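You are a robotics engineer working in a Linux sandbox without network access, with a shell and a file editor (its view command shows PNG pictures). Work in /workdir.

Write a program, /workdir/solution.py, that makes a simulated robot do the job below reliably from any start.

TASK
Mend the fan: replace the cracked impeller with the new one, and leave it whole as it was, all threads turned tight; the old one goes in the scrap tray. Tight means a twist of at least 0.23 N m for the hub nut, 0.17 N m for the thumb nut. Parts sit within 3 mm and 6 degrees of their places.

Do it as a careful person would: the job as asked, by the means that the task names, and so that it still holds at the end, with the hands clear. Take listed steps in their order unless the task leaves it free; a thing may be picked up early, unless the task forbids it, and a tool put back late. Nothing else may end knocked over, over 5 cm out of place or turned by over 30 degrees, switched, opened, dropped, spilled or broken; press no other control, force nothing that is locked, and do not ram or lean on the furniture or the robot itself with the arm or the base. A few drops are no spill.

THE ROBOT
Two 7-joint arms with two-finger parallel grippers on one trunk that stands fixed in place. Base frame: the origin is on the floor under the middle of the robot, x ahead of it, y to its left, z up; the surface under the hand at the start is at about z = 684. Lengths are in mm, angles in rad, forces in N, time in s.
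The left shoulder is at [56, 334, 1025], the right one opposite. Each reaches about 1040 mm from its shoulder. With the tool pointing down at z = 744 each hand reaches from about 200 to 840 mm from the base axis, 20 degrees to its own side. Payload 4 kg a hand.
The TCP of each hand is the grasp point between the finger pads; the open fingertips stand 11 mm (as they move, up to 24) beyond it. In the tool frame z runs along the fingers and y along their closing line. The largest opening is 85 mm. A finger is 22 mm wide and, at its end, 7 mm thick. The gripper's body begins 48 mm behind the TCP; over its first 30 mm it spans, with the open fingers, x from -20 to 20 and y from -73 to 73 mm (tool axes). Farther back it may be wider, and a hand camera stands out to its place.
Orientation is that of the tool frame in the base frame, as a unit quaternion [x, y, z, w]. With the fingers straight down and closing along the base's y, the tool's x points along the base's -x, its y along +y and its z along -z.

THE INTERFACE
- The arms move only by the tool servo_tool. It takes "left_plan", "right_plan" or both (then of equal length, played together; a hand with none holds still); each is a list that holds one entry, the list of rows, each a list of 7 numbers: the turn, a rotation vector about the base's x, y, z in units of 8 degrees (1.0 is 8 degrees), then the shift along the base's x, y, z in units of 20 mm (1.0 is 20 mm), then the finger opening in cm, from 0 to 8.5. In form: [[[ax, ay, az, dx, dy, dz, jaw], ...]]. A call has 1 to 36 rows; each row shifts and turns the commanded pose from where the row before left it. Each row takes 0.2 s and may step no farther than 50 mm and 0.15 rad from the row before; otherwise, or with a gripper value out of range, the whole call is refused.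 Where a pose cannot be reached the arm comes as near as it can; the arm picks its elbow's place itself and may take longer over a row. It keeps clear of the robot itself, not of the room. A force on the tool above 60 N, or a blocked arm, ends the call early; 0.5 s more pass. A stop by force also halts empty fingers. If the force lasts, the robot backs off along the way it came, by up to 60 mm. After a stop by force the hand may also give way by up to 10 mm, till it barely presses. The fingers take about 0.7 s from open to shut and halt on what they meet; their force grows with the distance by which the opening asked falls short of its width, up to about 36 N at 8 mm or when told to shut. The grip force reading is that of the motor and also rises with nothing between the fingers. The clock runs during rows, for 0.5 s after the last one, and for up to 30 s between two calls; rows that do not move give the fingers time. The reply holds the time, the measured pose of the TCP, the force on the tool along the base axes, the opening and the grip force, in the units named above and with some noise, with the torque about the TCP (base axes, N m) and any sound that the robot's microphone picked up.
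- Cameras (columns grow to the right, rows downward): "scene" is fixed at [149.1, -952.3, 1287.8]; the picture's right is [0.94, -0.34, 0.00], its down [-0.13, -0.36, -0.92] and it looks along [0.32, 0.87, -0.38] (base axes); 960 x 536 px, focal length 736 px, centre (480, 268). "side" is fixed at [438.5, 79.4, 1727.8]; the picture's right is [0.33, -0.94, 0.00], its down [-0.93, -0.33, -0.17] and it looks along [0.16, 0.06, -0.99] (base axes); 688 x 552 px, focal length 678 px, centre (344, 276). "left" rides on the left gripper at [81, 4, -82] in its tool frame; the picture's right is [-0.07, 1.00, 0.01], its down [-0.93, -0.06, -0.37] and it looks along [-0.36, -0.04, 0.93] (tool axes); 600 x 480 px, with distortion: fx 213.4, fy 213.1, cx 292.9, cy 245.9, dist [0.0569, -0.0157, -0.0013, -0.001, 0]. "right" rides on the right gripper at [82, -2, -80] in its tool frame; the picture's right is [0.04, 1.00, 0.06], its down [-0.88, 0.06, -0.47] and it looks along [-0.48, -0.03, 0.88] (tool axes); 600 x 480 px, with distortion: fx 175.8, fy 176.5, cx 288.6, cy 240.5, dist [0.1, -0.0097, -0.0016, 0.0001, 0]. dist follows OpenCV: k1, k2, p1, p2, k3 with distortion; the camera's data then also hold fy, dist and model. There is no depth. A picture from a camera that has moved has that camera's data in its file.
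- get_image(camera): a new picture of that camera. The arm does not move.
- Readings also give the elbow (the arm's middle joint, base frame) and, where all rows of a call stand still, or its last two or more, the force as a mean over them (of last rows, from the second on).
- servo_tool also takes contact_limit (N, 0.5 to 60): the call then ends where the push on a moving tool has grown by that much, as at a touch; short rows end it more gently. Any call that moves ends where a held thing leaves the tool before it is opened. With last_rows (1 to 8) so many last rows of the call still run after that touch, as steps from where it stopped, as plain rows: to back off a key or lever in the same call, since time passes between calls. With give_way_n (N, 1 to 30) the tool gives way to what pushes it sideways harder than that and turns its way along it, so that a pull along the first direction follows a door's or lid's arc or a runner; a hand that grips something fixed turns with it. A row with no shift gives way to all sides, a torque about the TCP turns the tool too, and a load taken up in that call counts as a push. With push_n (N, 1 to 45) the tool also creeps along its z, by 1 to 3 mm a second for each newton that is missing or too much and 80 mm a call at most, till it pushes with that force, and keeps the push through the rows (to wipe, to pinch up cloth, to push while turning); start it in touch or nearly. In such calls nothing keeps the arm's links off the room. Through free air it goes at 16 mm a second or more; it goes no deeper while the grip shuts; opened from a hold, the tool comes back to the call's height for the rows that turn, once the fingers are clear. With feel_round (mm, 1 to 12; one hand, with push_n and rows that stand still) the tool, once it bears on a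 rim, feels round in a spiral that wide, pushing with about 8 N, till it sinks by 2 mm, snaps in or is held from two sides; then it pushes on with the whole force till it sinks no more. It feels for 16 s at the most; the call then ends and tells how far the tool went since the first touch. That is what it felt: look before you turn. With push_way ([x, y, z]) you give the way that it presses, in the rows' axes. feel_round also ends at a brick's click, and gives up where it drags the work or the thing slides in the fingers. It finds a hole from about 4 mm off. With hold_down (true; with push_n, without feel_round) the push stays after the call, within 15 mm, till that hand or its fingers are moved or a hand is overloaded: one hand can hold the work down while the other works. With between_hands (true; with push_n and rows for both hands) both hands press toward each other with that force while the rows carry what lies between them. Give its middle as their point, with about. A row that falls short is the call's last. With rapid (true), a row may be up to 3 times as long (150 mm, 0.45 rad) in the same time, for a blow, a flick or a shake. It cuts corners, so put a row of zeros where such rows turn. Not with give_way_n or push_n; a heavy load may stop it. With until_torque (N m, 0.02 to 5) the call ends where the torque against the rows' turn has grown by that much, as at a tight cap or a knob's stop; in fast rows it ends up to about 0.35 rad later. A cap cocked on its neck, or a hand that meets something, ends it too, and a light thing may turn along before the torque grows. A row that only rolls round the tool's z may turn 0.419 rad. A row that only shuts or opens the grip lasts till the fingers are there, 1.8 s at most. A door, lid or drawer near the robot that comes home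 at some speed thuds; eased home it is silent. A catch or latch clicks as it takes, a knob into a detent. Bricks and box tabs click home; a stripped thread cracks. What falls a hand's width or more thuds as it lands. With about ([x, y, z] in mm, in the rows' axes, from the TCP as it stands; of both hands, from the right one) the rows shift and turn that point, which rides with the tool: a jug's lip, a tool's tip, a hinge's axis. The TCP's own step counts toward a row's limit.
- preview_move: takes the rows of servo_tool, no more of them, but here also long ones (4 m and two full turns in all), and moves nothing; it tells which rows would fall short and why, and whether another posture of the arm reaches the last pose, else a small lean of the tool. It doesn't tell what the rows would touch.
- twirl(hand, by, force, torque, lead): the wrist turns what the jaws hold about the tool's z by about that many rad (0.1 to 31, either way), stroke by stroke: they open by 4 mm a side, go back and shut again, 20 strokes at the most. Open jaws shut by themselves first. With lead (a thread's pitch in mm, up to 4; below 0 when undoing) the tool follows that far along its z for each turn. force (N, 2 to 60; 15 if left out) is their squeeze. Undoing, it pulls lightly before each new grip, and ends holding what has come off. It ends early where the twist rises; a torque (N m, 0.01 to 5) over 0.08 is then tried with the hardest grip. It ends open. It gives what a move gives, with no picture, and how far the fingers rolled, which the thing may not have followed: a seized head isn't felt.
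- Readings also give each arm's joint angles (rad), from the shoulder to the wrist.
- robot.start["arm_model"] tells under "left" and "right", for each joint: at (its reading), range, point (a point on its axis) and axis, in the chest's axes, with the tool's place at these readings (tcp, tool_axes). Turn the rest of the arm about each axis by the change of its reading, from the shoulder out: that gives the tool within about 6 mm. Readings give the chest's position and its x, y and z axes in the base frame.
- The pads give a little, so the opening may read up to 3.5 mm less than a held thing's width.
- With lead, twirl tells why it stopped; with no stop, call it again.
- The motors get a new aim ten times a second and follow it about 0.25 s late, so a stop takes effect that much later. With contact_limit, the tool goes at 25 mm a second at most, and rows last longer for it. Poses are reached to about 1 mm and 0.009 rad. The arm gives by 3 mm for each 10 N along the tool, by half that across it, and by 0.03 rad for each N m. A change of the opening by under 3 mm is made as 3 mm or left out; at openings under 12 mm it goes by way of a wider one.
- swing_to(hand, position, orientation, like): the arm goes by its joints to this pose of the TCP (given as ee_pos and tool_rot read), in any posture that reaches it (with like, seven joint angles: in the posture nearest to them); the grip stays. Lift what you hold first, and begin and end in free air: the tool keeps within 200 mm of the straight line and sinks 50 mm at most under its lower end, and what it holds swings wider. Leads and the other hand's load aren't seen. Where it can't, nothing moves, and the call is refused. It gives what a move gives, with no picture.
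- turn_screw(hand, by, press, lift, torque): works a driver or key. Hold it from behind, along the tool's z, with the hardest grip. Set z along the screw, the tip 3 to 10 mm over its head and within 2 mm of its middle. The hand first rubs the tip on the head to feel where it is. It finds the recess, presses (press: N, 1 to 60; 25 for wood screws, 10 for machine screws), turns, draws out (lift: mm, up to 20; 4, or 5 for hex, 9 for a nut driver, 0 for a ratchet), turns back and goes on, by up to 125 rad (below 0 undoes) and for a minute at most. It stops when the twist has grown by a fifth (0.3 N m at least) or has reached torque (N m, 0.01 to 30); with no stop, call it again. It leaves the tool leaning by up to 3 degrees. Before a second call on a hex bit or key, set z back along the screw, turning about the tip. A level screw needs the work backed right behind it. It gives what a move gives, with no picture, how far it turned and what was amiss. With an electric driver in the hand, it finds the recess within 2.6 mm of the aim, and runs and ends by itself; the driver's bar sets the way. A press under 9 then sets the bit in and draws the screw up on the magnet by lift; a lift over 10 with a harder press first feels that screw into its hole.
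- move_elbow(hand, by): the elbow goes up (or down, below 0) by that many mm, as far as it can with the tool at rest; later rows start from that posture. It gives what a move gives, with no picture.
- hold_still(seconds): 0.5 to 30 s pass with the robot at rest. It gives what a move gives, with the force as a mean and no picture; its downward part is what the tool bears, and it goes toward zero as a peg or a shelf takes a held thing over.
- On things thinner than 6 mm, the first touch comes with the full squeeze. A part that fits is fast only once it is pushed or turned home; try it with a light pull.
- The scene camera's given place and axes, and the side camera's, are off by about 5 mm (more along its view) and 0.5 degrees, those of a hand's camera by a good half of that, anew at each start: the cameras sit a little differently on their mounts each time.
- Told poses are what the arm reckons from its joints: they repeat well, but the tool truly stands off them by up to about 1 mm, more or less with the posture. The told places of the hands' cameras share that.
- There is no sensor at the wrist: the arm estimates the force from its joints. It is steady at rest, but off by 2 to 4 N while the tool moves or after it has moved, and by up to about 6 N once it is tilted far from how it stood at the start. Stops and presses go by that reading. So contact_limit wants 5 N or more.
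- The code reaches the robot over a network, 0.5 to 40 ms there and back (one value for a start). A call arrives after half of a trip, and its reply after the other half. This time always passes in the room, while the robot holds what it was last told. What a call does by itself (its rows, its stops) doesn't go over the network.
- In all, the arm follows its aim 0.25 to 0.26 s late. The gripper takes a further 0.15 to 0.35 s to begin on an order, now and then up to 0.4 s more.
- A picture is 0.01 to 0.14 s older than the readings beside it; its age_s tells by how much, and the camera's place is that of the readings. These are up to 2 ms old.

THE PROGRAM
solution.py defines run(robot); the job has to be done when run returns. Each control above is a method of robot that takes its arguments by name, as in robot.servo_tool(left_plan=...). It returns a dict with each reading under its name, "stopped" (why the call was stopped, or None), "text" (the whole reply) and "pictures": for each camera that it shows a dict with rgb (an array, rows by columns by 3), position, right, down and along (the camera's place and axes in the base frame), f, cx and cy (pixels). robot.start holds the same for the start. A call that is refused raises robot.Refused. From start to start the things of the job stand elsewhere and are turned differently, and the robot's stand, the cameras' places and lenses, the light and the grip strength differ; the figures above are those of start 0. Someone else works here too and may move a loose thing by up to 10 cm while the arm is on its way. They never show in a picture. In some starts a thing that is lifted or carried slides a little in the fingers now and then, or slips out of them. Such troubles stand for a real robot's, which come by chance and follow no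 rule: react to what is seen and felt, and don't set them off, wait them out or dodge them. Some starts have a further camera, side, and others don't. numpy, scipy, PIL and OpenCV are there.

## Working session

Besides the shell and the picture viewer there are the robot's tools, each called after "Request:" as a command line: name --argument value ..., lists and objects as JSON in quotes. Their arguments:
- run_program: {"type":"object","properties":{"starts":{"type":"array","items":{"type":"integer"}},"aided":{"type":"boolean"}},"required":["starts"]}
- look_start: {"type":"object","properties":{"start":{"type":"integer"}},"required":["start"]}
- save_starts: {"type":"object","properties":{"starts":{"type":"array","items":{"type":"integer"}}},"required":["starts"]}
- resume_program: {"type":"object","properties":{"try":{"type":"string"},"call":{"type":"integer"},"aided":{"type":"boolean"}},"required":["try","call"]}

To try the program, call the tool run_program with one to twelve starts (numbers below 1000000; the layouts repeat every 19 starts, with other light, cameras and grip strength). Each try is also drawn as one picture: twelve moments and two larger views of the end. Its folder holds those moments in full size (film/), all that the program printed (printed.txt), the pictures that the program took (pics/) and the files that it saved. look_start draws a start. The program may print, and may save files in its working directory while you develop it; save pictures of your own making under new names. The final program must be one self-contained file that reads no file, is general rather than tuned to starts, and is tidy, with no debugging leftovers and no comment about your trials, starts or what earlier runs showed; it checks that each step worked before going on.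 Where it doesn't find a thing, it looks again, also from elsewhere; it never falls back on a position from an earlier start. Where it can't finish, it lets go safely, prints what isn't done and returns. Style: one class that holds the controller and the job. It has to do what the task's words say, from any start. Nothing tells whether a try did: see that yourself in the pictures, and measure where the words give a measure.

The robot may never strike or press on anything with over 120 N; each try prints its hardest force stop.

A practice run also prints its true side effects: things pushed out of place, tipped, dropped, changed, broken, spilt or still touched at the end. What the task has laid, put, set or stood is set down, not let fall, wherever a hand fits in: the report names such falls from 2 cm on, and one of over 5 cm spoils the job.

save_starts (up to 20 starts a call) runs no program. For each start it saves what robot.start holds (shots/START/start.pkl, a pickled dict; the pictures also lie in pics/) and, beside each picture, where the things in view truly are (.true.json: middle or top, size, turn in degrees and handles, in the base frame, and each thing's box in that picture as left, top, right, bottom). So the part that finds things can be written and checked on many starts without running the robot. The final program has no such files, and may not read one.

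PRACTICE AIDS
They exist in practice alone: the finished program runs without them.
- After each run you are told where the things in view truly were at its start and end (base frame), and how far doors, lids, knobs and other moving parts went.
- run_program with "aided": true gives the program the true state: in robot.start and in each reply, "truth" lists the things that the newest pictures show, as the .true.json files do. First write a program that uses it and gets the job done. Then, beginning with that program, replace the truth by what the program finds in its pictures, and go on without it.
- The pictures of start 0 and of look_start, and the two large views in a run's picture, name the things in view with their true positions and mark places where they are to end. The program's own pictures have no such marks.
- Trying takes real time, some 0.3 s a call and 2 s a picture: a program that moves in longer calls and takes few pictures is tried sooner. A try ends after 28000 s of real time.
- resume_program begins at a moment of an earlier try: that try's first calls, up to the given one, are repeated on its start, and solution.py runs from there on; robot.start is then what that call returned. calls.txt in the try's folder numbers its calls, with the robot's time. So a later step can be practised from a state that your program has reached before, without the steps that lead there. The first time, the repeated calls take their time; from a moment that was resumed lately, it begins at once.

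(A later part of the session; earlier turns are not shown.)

```bash
cd /workdir; ls; ls runs | tail -30; wc -l src/*; cat src/0_head.py src/1_motion.py
```

```text
build.py
dev
mont.py
pics
runs
shots
solution.py
src
start0
v
021_start66
021_start70
021_start74
022_start42
022_start54
022_start61
022_start63
022_start77
022_start78
022_start79
022_start81
022_start84
022_start88
022_start90
022_start94
023_start61
024_start61
025_start61
026_start101
026_start105
026_start108
026_start110
026_start113
026_start42
026_start54
026_start61
026_start63
026_start78
026_start94
026_start97
   53 src/0_head.py
  207 src/1_motion.py
  170 src/2_vision.py
  379 src/3_survey.py
  451 src/4_job.py
 1260 total
"""Mends an extractor fan: strips it, swaps its impeller and builds it up again.

Lengths are in mm and angles in rad. The fingers point straight down, so a pose of a hand is a
position and a yaw. The position of a part is the middle of its foot.
"""
from types import SimpleNamespace as Record

import cv2
import numpy as np
from scipy import ndimage
from scipy.optimize import least_squares
from scipy.spatial.transform import Rotation

# The fan's proportions, for a disc 150 wide whose knob ends 125 above the table; widths and
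# heights are scaled to the fan that is found.
#   rings: round edges as (radius, height, 1 if the part lies inside the edge else -1)
#   likeness: least share of its outline that has to show for it to count as found
#   grip: width of the round boss it is held by, and height of the fingertips over its foot
#   seat: height of its foot over the table when fitted; perch: top of the pin it goes onto
#   marks: count, angle, half width and (radius, height) points of what shows its yaw
#   thread: height at which a nut's thread takes; torque: twist it is tightened to
DISC = dict(
    colour="white", radius=75.0, height=77.5, rings=[(75.0, 55.4, 1)], grip=(27.4, 63.5),
    likeness=0.6, seat=47.6, perch=58.6,
    marks=(4, np.pi / 4, 5.5, [(62.2, 4.0), (62.2, 10.0), (62.2, 16.0)]))
GUARD = dict(
    colour="grey", radius=77.0, height=36.5, grip=(24.0, 26.5), seat=62.0, perch=78.0,
    rings=[(49.7, 3.5, 1), (44.5, 2.0, -1), (12.0, 36.5, 1)], likeness=0.4,
    marks=(2, 0.0, 10.1, [(55.0, 3.0), (59.0, 3.0), (72.0, 3.0)]))
THUMB_NUT = dict(
    colour="brass", radius=10.6, height=13.6, rings=[(10.6, 13.0, 1)], grip=(21.4, 2.0),
    likeness=0.7, seat=65.5, perch=78.0, marks=None, thread=72.0, torque=0.27, fenced=2.5)
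HUB_NUT = dict(
    colour="red", radius=11.4, height=15.0, rings=[(11.4, 10.0, 1)], grip=(22.7, 2.5),
    likeness=0.7, seat=64.9, perch=74.0, marks=None, thread=71.0, torque=0.34)
IMPELLER = dict(
    radius=43.0, height=23.7, rings=[(43.0, 8.0, 1)], grip=(29.0, 16.5), seat=41.1, perch=74.0,
    likeness=0.45, marks=(7, 0.175, 10.0, [(30.0, 8.0), (36.0, 8.0)]))
TRAY = dict(colour="red", radius=84.0, height=27.4, sides=(114.0, 128.0), floor=3.3,
            likeness=0.45, marks=None)
STUD_RADIUS = 65.8
HOUSING = (((98, 72), 15), ((79, 68), 48), ((77, 50), 79))
PITCH = 1.1
HUES = {"red": (1, 23), "brass": (43, 19), "brown": (40, 18), "blue": (217, 32)}

SIDES = {"left": 1, "right": -1}
SHOULDER = np.array([60.0, 330.0, 1025.0])
WRIST_HEIGHT = 310.0
WRIST_REACH = 724.0
HALF_STROKE = 2.7
PULLING_POSTURES = ((0.0, 0, 0.0), (0.65, 0, 0.0), (0.8, -150, 0.3))
CELL = 4.0
TRIES = 5


def up(height):
    return np.array([0.0, 0.0, height])


def heading(angle):
    return np.stack([np.cos(angle), np.sin(angle), np.zeros_like(angle)], -1)


def wrap(angle, period=2 * np.pi):
    return (angle + period / 2) % period - period / 2


def apart(a, b):
    """Distance as seen from above."""
    return np.linalg.norm(np.asarray(a)[..., :2] - np.asarray(b)[..., :2], axis=-1)


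def at_height(point, height):
    return np.array([point[0], point[1], height])


def pointing_down(yaw, pitch=0.0):
    return Rotation.from_euler("ZY", [yaw, pitch]).as_matrix() @ np.diag([-1.0, 1.0, -1.0])


def fingertip(opening):
    """How far the fingertips stand beyond the TCP at this opening."""
    return np.sqrt(57.15 ** 2 - (opening / 2 - 5.2) ** 2) - 32.95


def grid(centre, half, cell):
    """A level square of points; its first index runs along x and its second along y."""
    steps = np.arange(-int(half / cell), int(half / cell) + 1) * cell
    x, y = np.meshgrid(steps, steps, indexing="ij")
    return np.stack([x, y, np.zeros_like(x)], -1) + centre


def require(condition, complaint):
    if not condition:
        raise RuntimeError(complaint)


class FanRepair:
    """The controller of both arms, and the job."""

    def __init__(self, robot):
        self.robot = robot
        self.reply = robot.start
        self.arms = [Record(name=name, side=side, shoulder=SHOULDER * [1, side, 1], pitch=0.0,
                            jaw=85.0, trim=np.zeros(6), casts=[]) for name, side in SIDES.items()]
        for self.arm in self.arms:
            self.adopt_pose()
        self.disc = self.new_part("front disc", DISC)
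        self.guard = self.new_part("guard", GUARD)
        self.thumb_nuts = [self.new_part("thumb nut", THUMB_NUT) for _ in range(2)]
        self.hub_nut = self.new_part("hub nut", HUB_NUT)
        self.old = self.new_part("cracked impeller", dict(IMPELLER, colour="brown"))
        self.new = self.new_part("new impeller", dict(IMPELLER, colour="blue"), "table")
        self.tray = self.new_part("scrap tray", TRAY, "table")
        self.parts = [self.disc, self.guard, *self.thumb_nuts, self.hub_nut, self.old, self.new,
                      self.tray]
        self.held = None
        self.last_sound = ""
        self.fan = self.worker = self.relay = None
        self.fan_yaw = -np.pi / 2
        self.table = None
        self.wide = self.tall = 1.0

    @staticmethod
    def new_part(name, shape, where="fan"):
        state = dict(pos=None, home=None, arm=None, yaw=0.0, thread=None, wound=0.0, fenced=0.0,
                     fallen=False)
        return Record(name=name, where=where, **{**state, **shape})

    # ---- readings ----

    def read(self, key):
        return np.array(self.reply[f"{self.arm.name}_{key}"], float)

    def tool_axes(self):
        return Rotation.from_quat(self.read("tool_rot")).as_matrix()

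    def tool_yaw(self):
        """The measured yaw, counted on through whole turns as the wrist is wound."""
        axes = self.tool_axes()
        rough = self.easy_yaw(self.read("ee_pos")) - self.arm.side * self.read("joint angles")[6]
        return rough + wrap(np.arctan2(-axes[0, 1], axes[1, 1]) - rough)

    def adopt_pose(self):
        """Takes the measured pose for the commanded one, as the robot does after some stops."""
        arm = self.arm
        arm.aim, arm.yaw = self.read("ee_pos"), self.tool_yaw()
        wanted = pointing_down(arm.yaw, arm.pitch)
        arm.lean = Rotation.from_matrix(wanted @ self.tool_axes().T).as_rotvec()

    # ---- reach ----

    @staticmethod
    def slack(arm, points):
        """How much farther the arm could stretch with its TCP at these points."""
        return WRIST_REACH - np.linalg.norm(points + up(WRIST_HEIGHT) - arm.shoulder, axis=-1)

    def within_reach(self, pos):
        """The nearest point at the same height that the working arm can reach."""
        out = pos + up(WRIST_HEIGHT) - self.arm.shoulder
        span = np.hypot(out[0], out[1])
        allowed = np.clip(span, 250.0, np.sqrt(WRIST_REACH ** 2 - out[2] ** 2))
        return pos + at_height(out, 0.0) * (allowed / span - 1)

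    def above(self, pos, height):
        """The point over a position at a height, or as high as the working arm gets there."""
        rise = np.sqrt(max(WRIST_REACH ** 2 - apart(pos, self.arm.shoulder) ** 2, 0.0))
        return at_height(pos, max(pos[2], min(height, SHOULDER[2] + rise - WRIST_HEIGHT)))

    def easy_yaw(self, pos):
        """The yaw that leaves the wrist in the middle of its range at this position."""
        out = pos - self.arm.shoulder
        return np.pi + np.arctan2(out[1], out[0])

    # ---- motion ----

    def play(self, rows, **options):
        """Plays rows of (turn, shift) and tells why they were cut short, if they were."""
        arm = self.arm
        plan = [[*map(float, np.degrees(turn) / 8), *map(float, shift / 20), float(arm.jaw / 10)]
                for turn, shift in rows]
        for first in range(0, len(plan), 36):
            self.reply = self.robot.servo_tool(
                **{f"{arm.name}_plan": [plan[first:first + 36]]}, **options)
            self.last_sound = self.reply.get("heard") or self.last_sound
            if self.reply["stopped"]:
                return self.reply["stopped"]
            if "out of reach" in self.reply["text"]:
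                self.adopt_pose()
                raise RuntimeError(f"a pose is out of the {arm.name} arm's reach")
        return None

    def move(self, pos=None, yaw=None, step=40.0, rest=0, **options):
        """Goes straight to a pose. A stop is an error unless the options ask for one."""
        arm = self.arm
        pos = arm.aim if pos is None else pos
        yaw = arm.yaw if yaw is None else yaw
        start, shift, turn = arm.aim, (pos - arm.aim).round(3), yaw - arm.yaw
        turn_step = 0.4 if not shift[:2].any() and abs(shift[2]) < 1.2 * abs(turn) else 0.14
        count = int(np.ceil(max(np.linalg.norm(shift) / step, abs(turn) / turn_step, 1)))
        leans = int(np.ceil(np.linalg.norm(arm.lean) / 0.06))
        rows = [(arm.lean / leans, up(0)) for _ in range(leans)]
        rows += [(up(turn / count), shift / count)] * count + [(up(0), up(0))] * rest
        arm.aim, arm.yaw, arm.lean = pos, yaw, np.zeros(3)
        stop = self.play(rows, **options)
        if stop and "on the row's line" in self.reply["text"] and shift.any() and not turn:
            arm.aim = start + shift * ((self.read("ee_pos") - start) @ shift) / (shift @ shift)
        elif stop:
            self.adopt_pose()
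        require(options or not stop, f"the {arm.name} arm was stopped: {stop}")
        return stop

    def follow(self, points, twists=0.0):
        """Goes through points that lie close together, at the present yaw plus these twists."""
        twists = np.broadcast_to(twists, len(points))
        rows = zip(map(up, np.diff(twists, prepend=0)), np.diff([self.arm.aim, *points], axis=0))
        self.arm.aim, self.arm.yaw = points[-1], self.arm.yaw + twists[-1]
        stop = self.play(list(rows))
        if stop:
            self.adopt_pose()
        require(not stop, f"the {self.arm.name} arm was stopped: {stop}")

    def settle(self, pos, yaw, play=0.35):
        """Goes to a pose and works off what the arm falls short of it."""
        self.move(pos, yaw)
        for gain in (0.9, 0.6, 0.5, 0.5):
            miss, twist = at_height(pos - self.read("ee_pos"), 0.0), yaw - self.tool_yaw()
            tilt = np.linalg.norm(self.tool_axes()[:, 2] - pointing_down(yaw, self.arm.pitch)[:, 2])
            if max(np.linalg.norm(miss), 65 * abs(twist), 35 * tilt) < play:
                break
            self.adopt_pose()
            self.move(self.arm.aim + gain * miss, self.arm.yaw + gain * twist)
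        self.arm.aim, self.arm.yaw = at_height(pos, self.read("ee_pos")[2]), yaw

    def pitch_to(self, pitch):
        """Leans the hand about its TCP, with the wrist toward the robot."""
        self.arm.pitch = pitch
        self.adopt_pose()
        self.move()

    def shift_elbow(self, rise):
        if rise:
            self.reply = self.robot.move_elbow(hand=self.arm.name, by=rise)

    def touch(self, height, force=6.0):
        """Sinks slowly to a height, or till the tool meets something; tells whether it did.

        The force reading drifts, so a touch counts only if it is felt twice at one place.
        """
        felt = np.inf
        while self.move(at_height(self.arm.aim, height), step=2.0, contact_limit=force):
            if self.read("ee_pos")[2] > felt - 1:
                return True
            felt = self.read("ee_pos")[2]
        return False

    def set_jaw(self, opening):
        self.arm.jaw = opening
        self.move()
        return float(self.read("width"))
```

```bash
cd /workdir; cat src/2_vision.py
```

```text
    # ---- seeing ----

    def new_view(self, picture):
        """A picture of the working arm's camera, white-balanced on the table that fills it."""
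        rgb = picture["rgb"].astype(np.float32)
        upper = rgb[:len(rgb) // 2:3, ::3].reshape(-1, 3)
        self.arm.casts.append(np.median(upper / (upper.mean(1, keepdims=True) + 0.1), 0))
        rgb /= np.median(self.arm.casts, 0)
        return Record(
            arm=self.arm, rgb=rgb, lens=picture, dark=np.percentile(upper, 35), maps={},
            eye=np.array(picture["position"], float), jaw=float(self.read("width")),
            axes=np.array([picture[key] for key in ("right", "down", "along")], float).T,
            tcp=self.read("ee_pos"), tool=self.tool_axes(),
            load=self.held.radius * self.wide + 4 if self.held else 0.0)

    def look(self):
        """Lets the arm come to rest and takes a picture."""
        self.move(rest=1)
        return self.new_view(self.robot.get_image(camera=self.arm.name)["pictures"][self.arm.name])

    @staticmethod
    def pixels(view, points):
        """Where points appear in a picture, with the camera's mounting error trimmed out."""
        trim, lens = view.arm.trim, view.lens
        axes = Rotation.from_rotvec(view.tool @ trim[3:] / 100).as_matrix() @ view.axes
        rays = (points - view.eye - view.tool @ trim[:3]) @ axes
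        depth = np.maximum(rays[..., 2], 1.0)
        x, y = rays[..., 0] / depth, rays[..., 1] / depth
        k1, k2, p1, p2, k3 = lens.get("dist", np.zeros(5))
        r2 = np.minimum(x * x + y * y, 3.0)
        gain = 1 + r2 * (k1 + r2 * (k2 + r2 * k3))
        column = lens["f"] * (x * gain + 2 * p1 * x * y + p2 * (r2 + 2 * x * x))
        row = lens.get("fy", lens["f"]) * (y * gain + 2 * p2 * x * y + p1 * (r2 + 2 * y * y))
        return np.stack([column + lens["cx"], row + lens["cy"]], -1)

    def sample(self, view, image, points):
        """An image's values at points, and which of the points the hand and its load let show."""
        pixels = self.pixels(view, points)
        seen = np.all((pixels > 3) & (pixels < np.array(image.shape[::-1]) - 4), -1)
        eye, local = (view.eye - view.tcp) @ view.tool, (points - view.tcp) @ view.tool
        for across in (17.0, 0.0, -15.0):
            share = (eye[0] - across) / np.maximum(eye[0] - local[..., 0], 1e-3)
            cut = eye + share[..., None] * (local - eye)
            back, aside = fingertip(view.jaw) + 4 - cut[..., 2], abs(cut[..., 1]) - view.jaw / 2
            seen &= ~((share < 1) & (back > 0) & (aside < 14 + 0.6 * back)
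                      & ((aside > -3) | (back > 55)))
        share = (25 - eye[2]) / np.maximum(local[..., 2] - eye[2], 1e-3)
        seen &= apart(eye + share[..., None] * (local - eye), [0, 0]) >= view.load
        return ndimage.map_coordinates(image, [pixels[..., 1], pixels[..., 0]], order=1), seen

    @staticmethod
    def colour_map(view, colour):
        """How strongly each pixel shows a colour; a thing of that colour stands out by about 1."""
        if colour not in view.maps:
            low, high = view.rgb.min(2), view.rgb.max(2)
            if colour in ("white", "grey"):
                strength = low / (view.dark * (1.5 if colour == "white" else 0.7))
            else:
                middle, spread = HUES[colour]
                hue = cv2.cvtColor(view.rgb / 255, cv2.COLOR_RGB2HSV)[..., 0]
                match = np.clip((spread - abs(wrap(hue - middle, 360))) / 8 + 0.5, 0, 1)
                strength = match * (high - low) / view.dark
            view.maps[colour] = strength.astype(np.float32)
        return view.maps[colour]

    def vote(self, views, colour, rings, centre, half, cell):
        """The place near a centre where round edges fit best, and the share of them that shows."""
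        places = grid(centre, half + rings[0][0], cell)
        total = weight = 0.0
        for radius, height, sign in rings:
            offsets = grid(np.zeros(3), radius + 3 * cell, cell)
            distance = np.linalg.norm(offsets, axis=-1) + 1e-6
            ring = np.exp(-0.5 * ((distance - radius) / (0.7 * cell)) ** 2)
            ring /= ring.sum()
            for view in views:
                image, seen = self.sample(view, self.colour_map(view, colour), places + up(height))
                slopes = np.gradient(ndimage.gaussian_filter(image.astype(float), 0.8))
                for axis, slope in enumerate(slopes):
                    total -= cv2.filter2D(seen * slope / np.hypot(np.hypot(*slopes), 0.06), -1,
                                          sign * ring * offsets[..., axis] / distance,
                                          borderType=cv2.BORDER_CONSTANT)
                weight += cv2.filter2D(seen.astype(float), -1, ring)
        score = total / np.maximum(weight, 0.5 * len(rings) * len(views))
        score[apart(places, centre) > half] = 0
        best = np.unravel_index(score.argmax(), score.shape)
        return places[best], score[best]

    @staticmethod
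    def outline(rings, centre, scale):
        """Points on round edges, and the way from each toward the background."""
        outward = heading(np.arange(60) * np.pi / 30)
        points = [centre + up(height) + outward * radius * scale for radius, height, _ in rings]
        return np.vstack(points), np.vstack([outward * sign for _, _, sign in rings])

    def find_edges(self, view, colour, points, outward, span):
        """The sharpest fall of a colour within a span of each point, and which ones are clear."""
        steps = np.linspace(-span - 3, span + 3, 81)
        lines = points[:, None] + steps[:, None] * outward[:, None]
        values, seen = self.sample(view, self.colour_map(view, colour), lines)
        step = steps[1] - steps[0]
        fall = -ndimage.gaussian_filter1d(values, 0.8 / step, axis=1, order=1) / step
        best = np.where(abs(steps) <= span, fall, -np.inf).argmax(1)
        each = np.arange(len(best))
        before, peak, after = (fall[each, best + k] for k in (-1, 0, 1))
        clear = seen.all(1) & (peak > 0.04) & (peak >= before) & (peak >= after)
        return lines[each, best], clear

    def fit(self, views, colour, rings, centre, free_height=False, trim=False):
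        """Fits round edges closely; gives their centre and scale. It can trim the camera too."""
        arm = views[0].arm
        guess = np.r_[centre, 1.0, arm.trim]
        free = np.r_[True, True, free_height, True, [trim] * 6]

        def misses(values, edges):
            guess[free] = values
            arm.trim = guess[4:].copy()
            points = self.outline(rings, guess[:3], guess[3])[0]
            found = [((self.pixels(view, points[clear]) - pixels) * normals).sum(1)
                     for view, clear, pixels, normals in edges]
            return np.concatenate(found + [guess[4:] / [6, 6, 6, 1, 1, 1], [guess[3] - 1]])

        for span in (max(0.13 * rings[0][0], 3.0), 3.0, 2.0):
            points, outward = self.outline(rings, guess[:3], guess[3])
            edges = []
            for view in views:
                found, clear = self.find_edges(view, colour, points, outward, span)
                pixels = self.pixels(view, found[clear])
                along = self.pixels(view, (found + np.cross(outward, up(0.3)))[clear]) - pixels
                normals = along[:, ::-1] * [1, -1] / np.linalg.norm(along, axis=1, keepdims=True)
                edges.append((view, clear, pixels, normals))
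            result = least_squares(misses, guess[free], args=(edges,), loss="cauchy",
                                   f_scale=span / 5, x_scale="jac")
            misses(result.x, edges)
        return guess[:3].copy(), guess[3]

    def rings(self, part):
        return [(radius * self.wide, height * self.tall, sign)
                for radius, height, sign in part.rings]

    def find_yaw(self, views, part):
        """The yaw, nearest to the known one, at which a part's legs, ears or blades show."""
        count, angle, half_width, marks = part.marks
        yaws = part.yaw + np.linspace(-np.pi, np.pi, 721) / count
        ways = (yaws + angle)[:, None, None] + np.arange(count)[:, None] * 2 * np.pi / count
        aside = np.linspace(-2, 2, 40)
        score = 0.0
        for view in views:
            for radius, height in marks:
                spread = heading(ways) * radius + heading(ways + np.pi / 2) * (
                    half_width * aside[:, None])
                points = part.pos + up(height * self.tall) + spread * self.wide
                values, seen = self.sample(view, self.colour_map(view, part.colour), points)
                if part is self.disc:
                    rim, level, _ = self.rings(part)[0]
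                    share = (level - height * self.tall) / (view.eye - points)[..., 2:]
                    seen &= apart(points + share * (view.eye - points), part.pos) > rim + 3
                score += (seen.all(2) * (values * np.sign(1 - abs(aside))).sum(2)).sum(1)
        return yaws[ndimage.gaussian_filter1d(score, 3, mode="wrap").argmax()]

    def bare_table(self, view, places):
        """Which of a grid's places show as bare table, and which are in view at all."""
        grey = cv2.GaussianBlur(view.rgb.mean(2), (0, 0), 1.0)
        tint = np.ptp(cv2.GaussianBlur(view.rgb, (0, 0), 1.5), axis=2)
        slope = np.hypot(*np.gradient(grey))
        bare = (tint < 0.3 * grey) & (slope < 0.07 * grey + 1) & (grey < 1.85 * view.dark)
        values, seen = self.sample(view, bare.astype(np.float32), places)
        patches = ndimage.label(ndimage.binary_opening(seen & (values > 0.5)))[0]
        sizes = np.bincount(patches.ravel(), minlength=2)[1:]
        return patches == sizes.argmax() + 1, seen
```

```bash
cd /workdir; cat src/3_survey.py
```

```text
    # ---- getting about ----

    def gap(self, points, half_sides):
        """How far points lie outside a rectangle about the fan's axis."""
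        local = abs((points - self.fan) @ pointing_down(self.fan_yaw))[..., :2]
        return np.linalg.norm(np.maximum(local - np.multiply(half_sides, self.wide), 0), axis=-1)

    def skyline(self, points, girth):
        """How high things stand within a girth of each point; it slopes down beyond them."""
        things = [(self.gap(points, half_sides), height) for half_sides, height in HOUSING]
        for part in self.parts:
            radius = part.radius * self.wide
            if part.where == "fan":
                things.append((apart(points, self.fan) - radius, part.seat + part.height))
            elif part.where == "table" and part.pos is not None:
                things.append((apart(points, part.pos) - radius, part.height))
        heights = [height * self.tall - 1.5 * np.maximum(gap - girth, 0) for gap, height in things]
        return self.table + np.maximum(np.max(heights, 0), 0)

    def rise_to(self, height):
        """Goes up to a height, drawing in if the arm is too short for that."""
        start = self.arm.aim
        for point in (self.above(start, height), self.within_reach(at_height(start, height))):
            if point[2] > self.arm.aim[2] + 1:
                self.move(point)

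    def hang(self):
        """How far the fingers or their load reach below the TCP."""
        return -self.held.offset[2] if self.held else fingertip(10.0)

    def travel(self, pos, yaw):
        """Takes the hand to a pose, high enough to clear what stands on the way."""
        way = np.linspace(self.arm.aim, pos, 40)
        height = max(self.skyline(way, 70).max() + 14 + self.hang(), way[:, 2].min())
        self.rise_to(height)
        self.move(self.within_reach(at_height(pos, max(height, pos[2]))), yaw)
        for point in (self.above(pos, height), pos):
            if point[2] < self.arm.aim[2]:
                self.move(point, step=25.0)

    def carry(self, place, yaw):
        """Takes the held part over a place, keeping it low so that it cannot fall far."""
        part, end = self.held, place - self.lever(yaw)
        way = np.linspace(self.arm.aim, end, int(apart(self.arm.aim, end) / 22) + 2)
        way[:, 2] = self.skyline(way, max(part.radius * self.wide, 22) + 12) + 13 - part.offset[2]
        self.rise_to(way[0, 2])
        if way[0, 2] < way[-1, 2]:
            self.move(yaw=yaw)
        way[:, 2] = np.maximum(way[:, 2], self.arm.aim[2] - 33 * np.arange(len(way)))
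        self.follow([self.within_reach(point) for point in way[1:]])
        self.move(self.above(end, self.arm.aim[2]), yaw)

    def look_at(self, point, distance, radius=0.0, twist=0.0):
        """Looks down on a point from a distance, with a circle of this radius in the picture."""
        eye, sight = self.arm.camera
        beyond = max(0.0, radius + 12 - distance * np.tan(sight))
        yaw = self.easy_yaw(point) + twist
        pos = self.within_reach(point + up(distance) - pointing_down(yaw) @ (eye - [beyond, 0, 0]))
        pos[2] = max(pos[2], self.skyline(pos, 70) + 14 + self.hang())
        self.travel(self.within_reach(pos), yaw)
        if not self.held:
            self.arm.jaw = 85.0
        return self.look()

    def use(self, arm):
        """Makes this the working arm, after drawing the other one out of its way."""
        if arm is not self.arm:
            self.withdraw()
            self.arm = arm

    def withdraw(self):
        rest = np.array([340.0, self.arm.side * 470.0, self.table + 300])
        self.travel(rest, self.easy_yaw(rest))

    # ---- taking stock ----

    def survey(self):
        """Pictures of the table from both hands, which end with their wrists in mid range."""
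        views = []
        height = max(arm.aim[2] for arm in self.arms)
        for arm in sorted(self.arms, key=lambda arm: arm.side * arm.aim[1]):
            self.arm = arm
            view = self.look()
            along = view.axes[:, 2] @ view.tool
            sight = np.arctan(0.9 * view.lens["cy"] / view.lens["f"]) + np.arcsin(along[0])
            arm.camera = (view.eye - view.tcp) @ view.tool, sight
            joints = self.read("joint angles")
            joints[::2] = 0.2 * arm.side, 0.0, 0.0, 0.0
            self.reply = self.robot.swing_to(
                hand=arm.name, position=[430.0, arm.side * 270.0, float(height)],
                orientation=Rotation.from_matrix(pointing_down(np.pi)).as_quat().tolist(),
                like=joints.tolist())
            require(not self.reply["stopped"], f"the {arm.name} arm was stopped on its way")
            arm.yaw = np.pi
            self.adopt_pose()
            views += [view, self.look(), self.look_ahead()]
        return views

    def look_ahead(self):
        self.pitch_to(0.5)
        view = self.look()
        self.pitch_to(0.0)
        return view

    def find_fan(self, views):
        """The centre and radius of the disc's rim, roughly."""
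        lowest = min(view.tcp[2] for view in views)
        for shift in ([90, -60, 0], [-170, 0, 0], [90, 160, 0], None):
            centre, score, radius = max(
                ((*self.vote(views[-6:], "white", [(radius, 0.0, 1)], [560, 0, height], 320, 5.0),
                  radius) for height in np.arange(lowest - 420, lowest - 60, 10)
                 for radius in (68, 74, 80, 86)), key=lambda found: found[1])
            if score > 0.62:
                centre, scale = self.fit(views, "white", [(radius, 0.0, 1)], centre, True)
                return centre, radius * scale
            require(shift, "the fan is nowhere to be seen")
            for self.arm in self.arms:
                self.move(self.within_reach(self.arm.aim + np.multiply(shift, [1, self.arm.side, 1])))
                views += [self.look(), self.look_ahead()]

    def feel_height(self, point, doubt):
        """The height of the surface near a point, as the shut fingertips feel it."""
        tip = fingertip(0.0)
        self.travel(point + up(tip + doubt), self.clear_yaw(point))
        self.set_jaw(0.0)
        require(self.touch(point[2] + tip - doubt), "the fingers felt nothing under them")
        height = self.read("ee_pos")[2] - tip
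        self.move(self.arm.aim + up(12))
        return height

    def map_table(self, views):
        """Notes where the table is bare, apart from the loose things that lie on it."""
        self.places = grid([520.0, 0.0, self.table], 600, CELL)[50:-50]
        bare = np.any([self.bare_table(view, self.places)[0] for view in views], 0)
        for part in (self.new, self.tray):
            if part.pos is not None:
                bare |= apart(self.places, part.pos) < part.radius * self.wide + 18
        self.open_room = ndimage.distance_transform_edt(ndimage.binary_closing(bare)) * CELL

    def take_stock(self):
        """Finds the fan and the loose things, trims the camera and feels the heights."""
        views = self.survey()
        rim, radius = self.find_fan(views)
        disc, rim_height = self.disc, self.disc.seat + self.disc.rings[0][1]
        self.wide = self.tall = radius / disc.radius
        self.fan, self.table = rim, rim[2] - rim_height * self.tall
        self.arm, self.worker = sorted(self.arms, key=lambda arm: self.slack(arm, rim))
        for part in self.parts:
            part.arm = self.worker
        self.use(self.worker)
        close = [self.look_at(rim, distance, radius, twist)
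                 for distance, twist in ((240, 0.0), (200, -1.7), (165, 0.0), (200, 1.7))]
        rim, scale = self.fit(close, "white", [(radius, 0.0, 1)], rim, True, trim=True)
        knob = self.feel_height(rim + up(22 * self.tall), 14)
        self.table = knob - 125 * self.tall
        self.map_table(views + close)
        self.table = self.feel_height(self.free_spot(self.hub_nut, [self.worker]), 30)
        self.tall = (knob - self.table) / (disc.seat + disc.height)
        rim, rescale = self.fit(close, "white", [(radius * scale, 0.0, 1)],
                                at_height(rim, self.table + rim_height * self.tall), trim=True)
        self.wide = radius * scale * rescale / disc.radius
        self.fan = at_height(rim, self.table)
        disc.pos = disc.home = self.fan + up(disc.seat * self.tall)
        views += close
        for part in (self.tray, self.new):
            part.pos = self.spot(views, part, self.fan, 560)
            if part.pos is None:
                self.locate(part)
        self.map_table(views)
        if min(self.leeway(self.worker, part.pos) for part in (self.tray, self.new)) < 15:
            self.relay = self.free_spot(self.new, self.arms)

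    def measure_studs(self):
        """Finds the thumb nuts, and by them the fan's yaw and the home of every part."""
        self.use(self.worker)
        level = self.fan + up(THUMB_NUT["seat"] * self.tall)
        pair = Record(pos=level, yaw=self.fan_yaw, colour="brass",
                      marks=(2, 0.0, THUMB_NUT["radius"], [(STUD_RADIUS, THUMB_NUT["height"])]))
        yaw = self.find_yaw([self.look_at(level, 200, 80)], pair)
        for nut, side in zip(self.thumb_nuts, (1, -1)):
            stud = level + side * STUD_RADIUS * self.wide * heading(yaw)
            require(self.pinpoint(nut, stud), "a thumb nut is not on its stud")
            nut.home = nut.pos
        first, second = (nut.pos for nut in self.thumb_nuts)
        require(apart((first + second) / 2, self.fan) < 3, "the studs do not match the disc")
        self.fan = at_height((first + second) / 2, self.table)
        self.fan_yaw = np.arctan2(*(first - second)[1::-1])
        for nut in self.thumb_nuts:
            nut.arm = self.arm_for(nut.home)
            if nut.arm is not self.worker:
                self.use(nut.arm)
                require(self.pinpoint(nut, nut.home), "a thumb nut is not on its stud")
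                nut.home = nut.pos
        for part in (self.disc, self.guard, self.hub_nut, self.old, self.new):
            part.home = self.fan + up(part.seat * self.tall)
            part.yaw += self.fan_yaw
            if part.where == "fan":
                part.pos = part.home

    # ---- finding loose things ----

    def spot(self, views, part, centre, half, margin=0.0):
        """Where a part stands near a centre in these views, or None."""
        if part is self.tray:
            pos, score = self.vote_for_tray(views, centre, half)
        elif part.fallen and part.thread:
            return self.spot_fallen(views[0], part, centre, half)
        else:
            pos, score = self.vote(views, part.colour, self.rings(part), centre, half,
                                   max(1.5, half / 150))
        return pos if score > part.likeness + margin else None

    def spot_fallen(self, view, nut, centre, half):
        """Where a nut lies on any face, or None; notes how long it looks and its axis's yaw."""
        places = grid(centre + up(10), half + 25, 1.0)
        tint = self.colour_map(view, nut.colour) * view.dark / (view.rgb.max(2) + 10)
        values, seen = self.sample(view, cv2.GaussianBlur(tint, (0, 0), 1.0), places)
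        shown = seen & (values > 0.27) & (self.gap(places, HOUSING[0][0]) > 2)
        for other in (*self.thumb_nuts, self.old):
            if other is not nut:
                shown &= apart(places, other.pos) > other.radius * self.wide + 2
        labels, count = ndimage.label(
            ndimage.binary_opening(ndimage.binary_fill_holes(shown), iterations=3))
        blobs = [places[labels == label + 1] for label in range(count)]
        blobs = [blob for blob in blobs if len(blob) > 150 and apart(blob, blob.mean(0)).max() < 19
                 and apart(blob.mean(0), centre) < half + 8]
        if not blobs:
            return None
        blob = min(blobs, key=lambda blob: apart(blob.mean(0), centre))
        spread, axes = np.linalg.eigh(np.cov(blob[:, :2].T))
        nut.yaw, nut.oblong = np.arctan2(axes[1, 0], axes[0, 0]), spread[1] > 1.35 * spread[0]
        return at_height(blob.mean(0), self.table)

    def vote_for_tray(self, views, centre, half):
        """The place near a centre where the tray's outline holds the most red, and how much."""
        places = grid(centre, half + 100, CELL)
        red = np.zeros(places.shape[:2])
        count = np.zeros_like(red)
        for view in views:
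            values, seen = self.sample(view, self.colour_map(view, "red"),
                                       places + up(self.tray.height * self.tall))
            red += seen * np.clip(values * 5 - 2.5, -1, 1)
            count += seen
        offsets = grid(np.zeros(3), 100, CELL) / self.wide
        scores = []
        for yaw in np.arange(18) * np.pi / 18:
            inside = np.all(abs(offsets @ pointing_down(yaw))[..., :2] * 2 < self.tray.sides, -1)
            scores.append(cv2.filter2D(red / np.maximum(count, 1), -1, inside / inside.sum()))
        score = ndimage.gaussian_filter(np.max(scores, 0), 1.0)
        score[apart(places, centre) > half] = 0
        best = np.unravel_index(score.argmax(), score.shape)
        return places[best], score[best]

    def look_at_legs(self, disc):
        """Two pictures from beside the disc, each with a leg showing under its rim."""
        yaw = self.easy_yaw(disc.pos)
        yaw += wrap(disc.yaw + disc.marks[1] - yaw, np.pi / 2)
        stands = [disc.pos + side * 165 * heading(yaw + np.pi / 2) for side in (1, -1)]
        return [self.look_at(stand, 200, twist=yaw - self.easy_yaw(stand)) for stand in stands]

    def trim_camera(self, part, guess):
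        """Finds how far the camera sits off its given place, by turning the hand over a part."""
        top = guess + up(part.height * self.tall)
        views = [self.look_at(top, 170, part.radius, twist) for twist in (-1.6, 1.6)]
        found = [self.spot([view], part, guess, 25) for view in views]
        require(all(pos is not None for pos in found), f"the {part.name} went out of sight")
        first, second = (self.fit([view], part.colour, self.rings(part), pos)[0]
                         for view, pos in zip(views, found))
        turned = (views[0].tool - views[1].tool)[:2, :2]
        self.arm.trim[:2] = np.linalg.solve(turned, (second - first)[:2])

    def pinpoint(self, part, guess):
        """Measures a part's place from straight above a guess; tells whether it was there."""
        if part.where == "table" and not self.held and self.leeway(self.arm, guess) < 0:
            self.use(self.arm_for(guess))
        radius = part.radius * self.wide
        top = guess + up(part.height * self.tall)
        views = [self.look_at(top, 220 if part is self.tray else 135 + radius / 2, radius)]
        pos = self.spot(views, part, guess, 25)
        if pos is None:
            return False
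        if part is not self.tray and not (part.fallen and part.thread):
            if not self.arm.trim.any():
                self.trim_camera(part, pos)
                return self.pinpoint(part, pos)
            pos = self.fit(views, part.colour, self.rings(part), pos)[0]
        part.pos = pos
        if part is self.disc:
            views = self.look_at_legs(part)
        if part.marks:
            part.yaw = self.find_yaw(views, part)
        return True

    def look_round(self, point):
        """Looks at the table round a point and notes which loose things have been moved."""
        if not self.held and self.leeway(self.arm, point) < -100:
            self.use(self.arm_for(point))
        view = self.look_at(point, 280, 120)
        known = [part for part in self.parts if part.where == "table" and part.pos is not None]
        for part in known:
            if part is not self.old and self.spot([view], part, part.pos, 15) is None:
                pos = self.spot([view], part, part.pos, 125, margin=0.18)
                if pos is not None and self.gap(pos, HOUSING[0][0]) > part.radius / 2 and all(
                        apart(pos, other.pos) > 18 for other in known if other is not part):
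                    part.pos = pos
        return view

    def locate(self, part):
        """Finds a loose part where it last was, or round that place, or anywhere on the table."""
        if part.pos is not None:
            self.look_round(part.pos)
            if self.pinpoint(part, part.pos):
                return
        centre = self.fan if part.pos is None else part.pos
        stands = [centre] + [centre + 120 * heading(way) for way in np.arange(1, 5) * np.pi / 2]
        stands += [np.array([x, y, self.table]) for y in (-380, -130, 130, 380) for x in (420, 650)]
        for stand in stands:
            stand = np.minimum(stand, [self.fan[0] + 90, np.inf, np.inf])
            guess = self.spot([self.look_round(stand)], part, stand, 180)
            if guess is not None and self.pinpoint(part, guess):
                return
        raise RuntimeError(f"the {part.name} is nowhere to be seen")

    # ---- room on the table ----

    def room(self, points, least_height=0.0):
        """How far points lie from anything on the table that is at least so high."""
        cells = (points[..., :2] - self.places[0, 0, :2]) / CELL
        room = ndimage.map_coordinates(self.open_room, np.moveaxis(cells, -1, 0), order=1)
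        for part in self.parts:
            if part.where == "table" and part.pos is not None and part.height >= least_height:
                room = np.minimum(room, apart(points, part.pos) - part.radius * self.wide)
        return np.minimum(room, self.gap(points, HOUSING[0][0]))

    def clear_yaw(self, pos):
        """A yaw that keeps the gripper's body and its camera off tall things at a position."""
        if apart(pos, self.fan) < 80 * self.wide:
            return self.easy_yaw(pos)
        twists = np.linspace(-2.4, 2.4, 25)
        yaws = self.easy_yaw(pos) + twists
        cost = 3 * abs(twists)
        for way, out, girth in ((np.pi, 85, 45), (np.pi / 2, 50, 25), (-np.pi / 2, 50, 25)):
            cost += np.maximum(girth - self.room(pos + out * heading(yaws + way), 50), 0)
        return yaws[cost.argmin()]

    def leeway(self, arm, points):
        """How far places on the table lie inside the area that an arm works in."""
        return np.min([self.slack(arm, points + up(90)), apart(points, arm.shoulder) - 260,
                       arm.side * points[..., 1] + 220], 0)

    def arm_for(self, pos, leeway=0.0):
        """The arm that works on the fan if it reaches a place, or else the one that reaches best."""
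        if self.leeway(self.worker, pos) > leeway:
            return self.worker
        return max(self.arms, key=lambda arm: self.leeway(arm, pos))

    def free_spot(self, part, arms, berth=80):
        """The place nearest to a part's home with room for it and for the hands of these arms."""
        places = self.places
        room = self.room(places)
        if self.relay is not None and len(arms) == 1:
            room = np.minimum(room, apart(places, self.relay) - self.new.radius * self.wide)
        spare = np.min([room - part.radius * self.wide - 34, self.room(places, 50) - berth]
                       + [self.leeway(arm, places) - 40 for arm in arms], 0)
        behind = np.maximum(places[..., 0] - self.fan[0], 0)
        home = self.fan if part.home is None else part.home
        cost = apart(places, home) + behind - 20 * np.minimum(spare, 0)
        return places[np.unravel_index(cost.argmin(), cost.shape)]

    def checked_spot(self, part, arms):
        """A free spot that is still free after a fresh look at it."""
        spot = self.free_spot(part, arms)
        for _ in range(4):
            self.look_round(spot)
            seen, spot = spot, self.free_spot(part, arms)
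            if apart(seen, spot) < 30:
                break
        return spot
```

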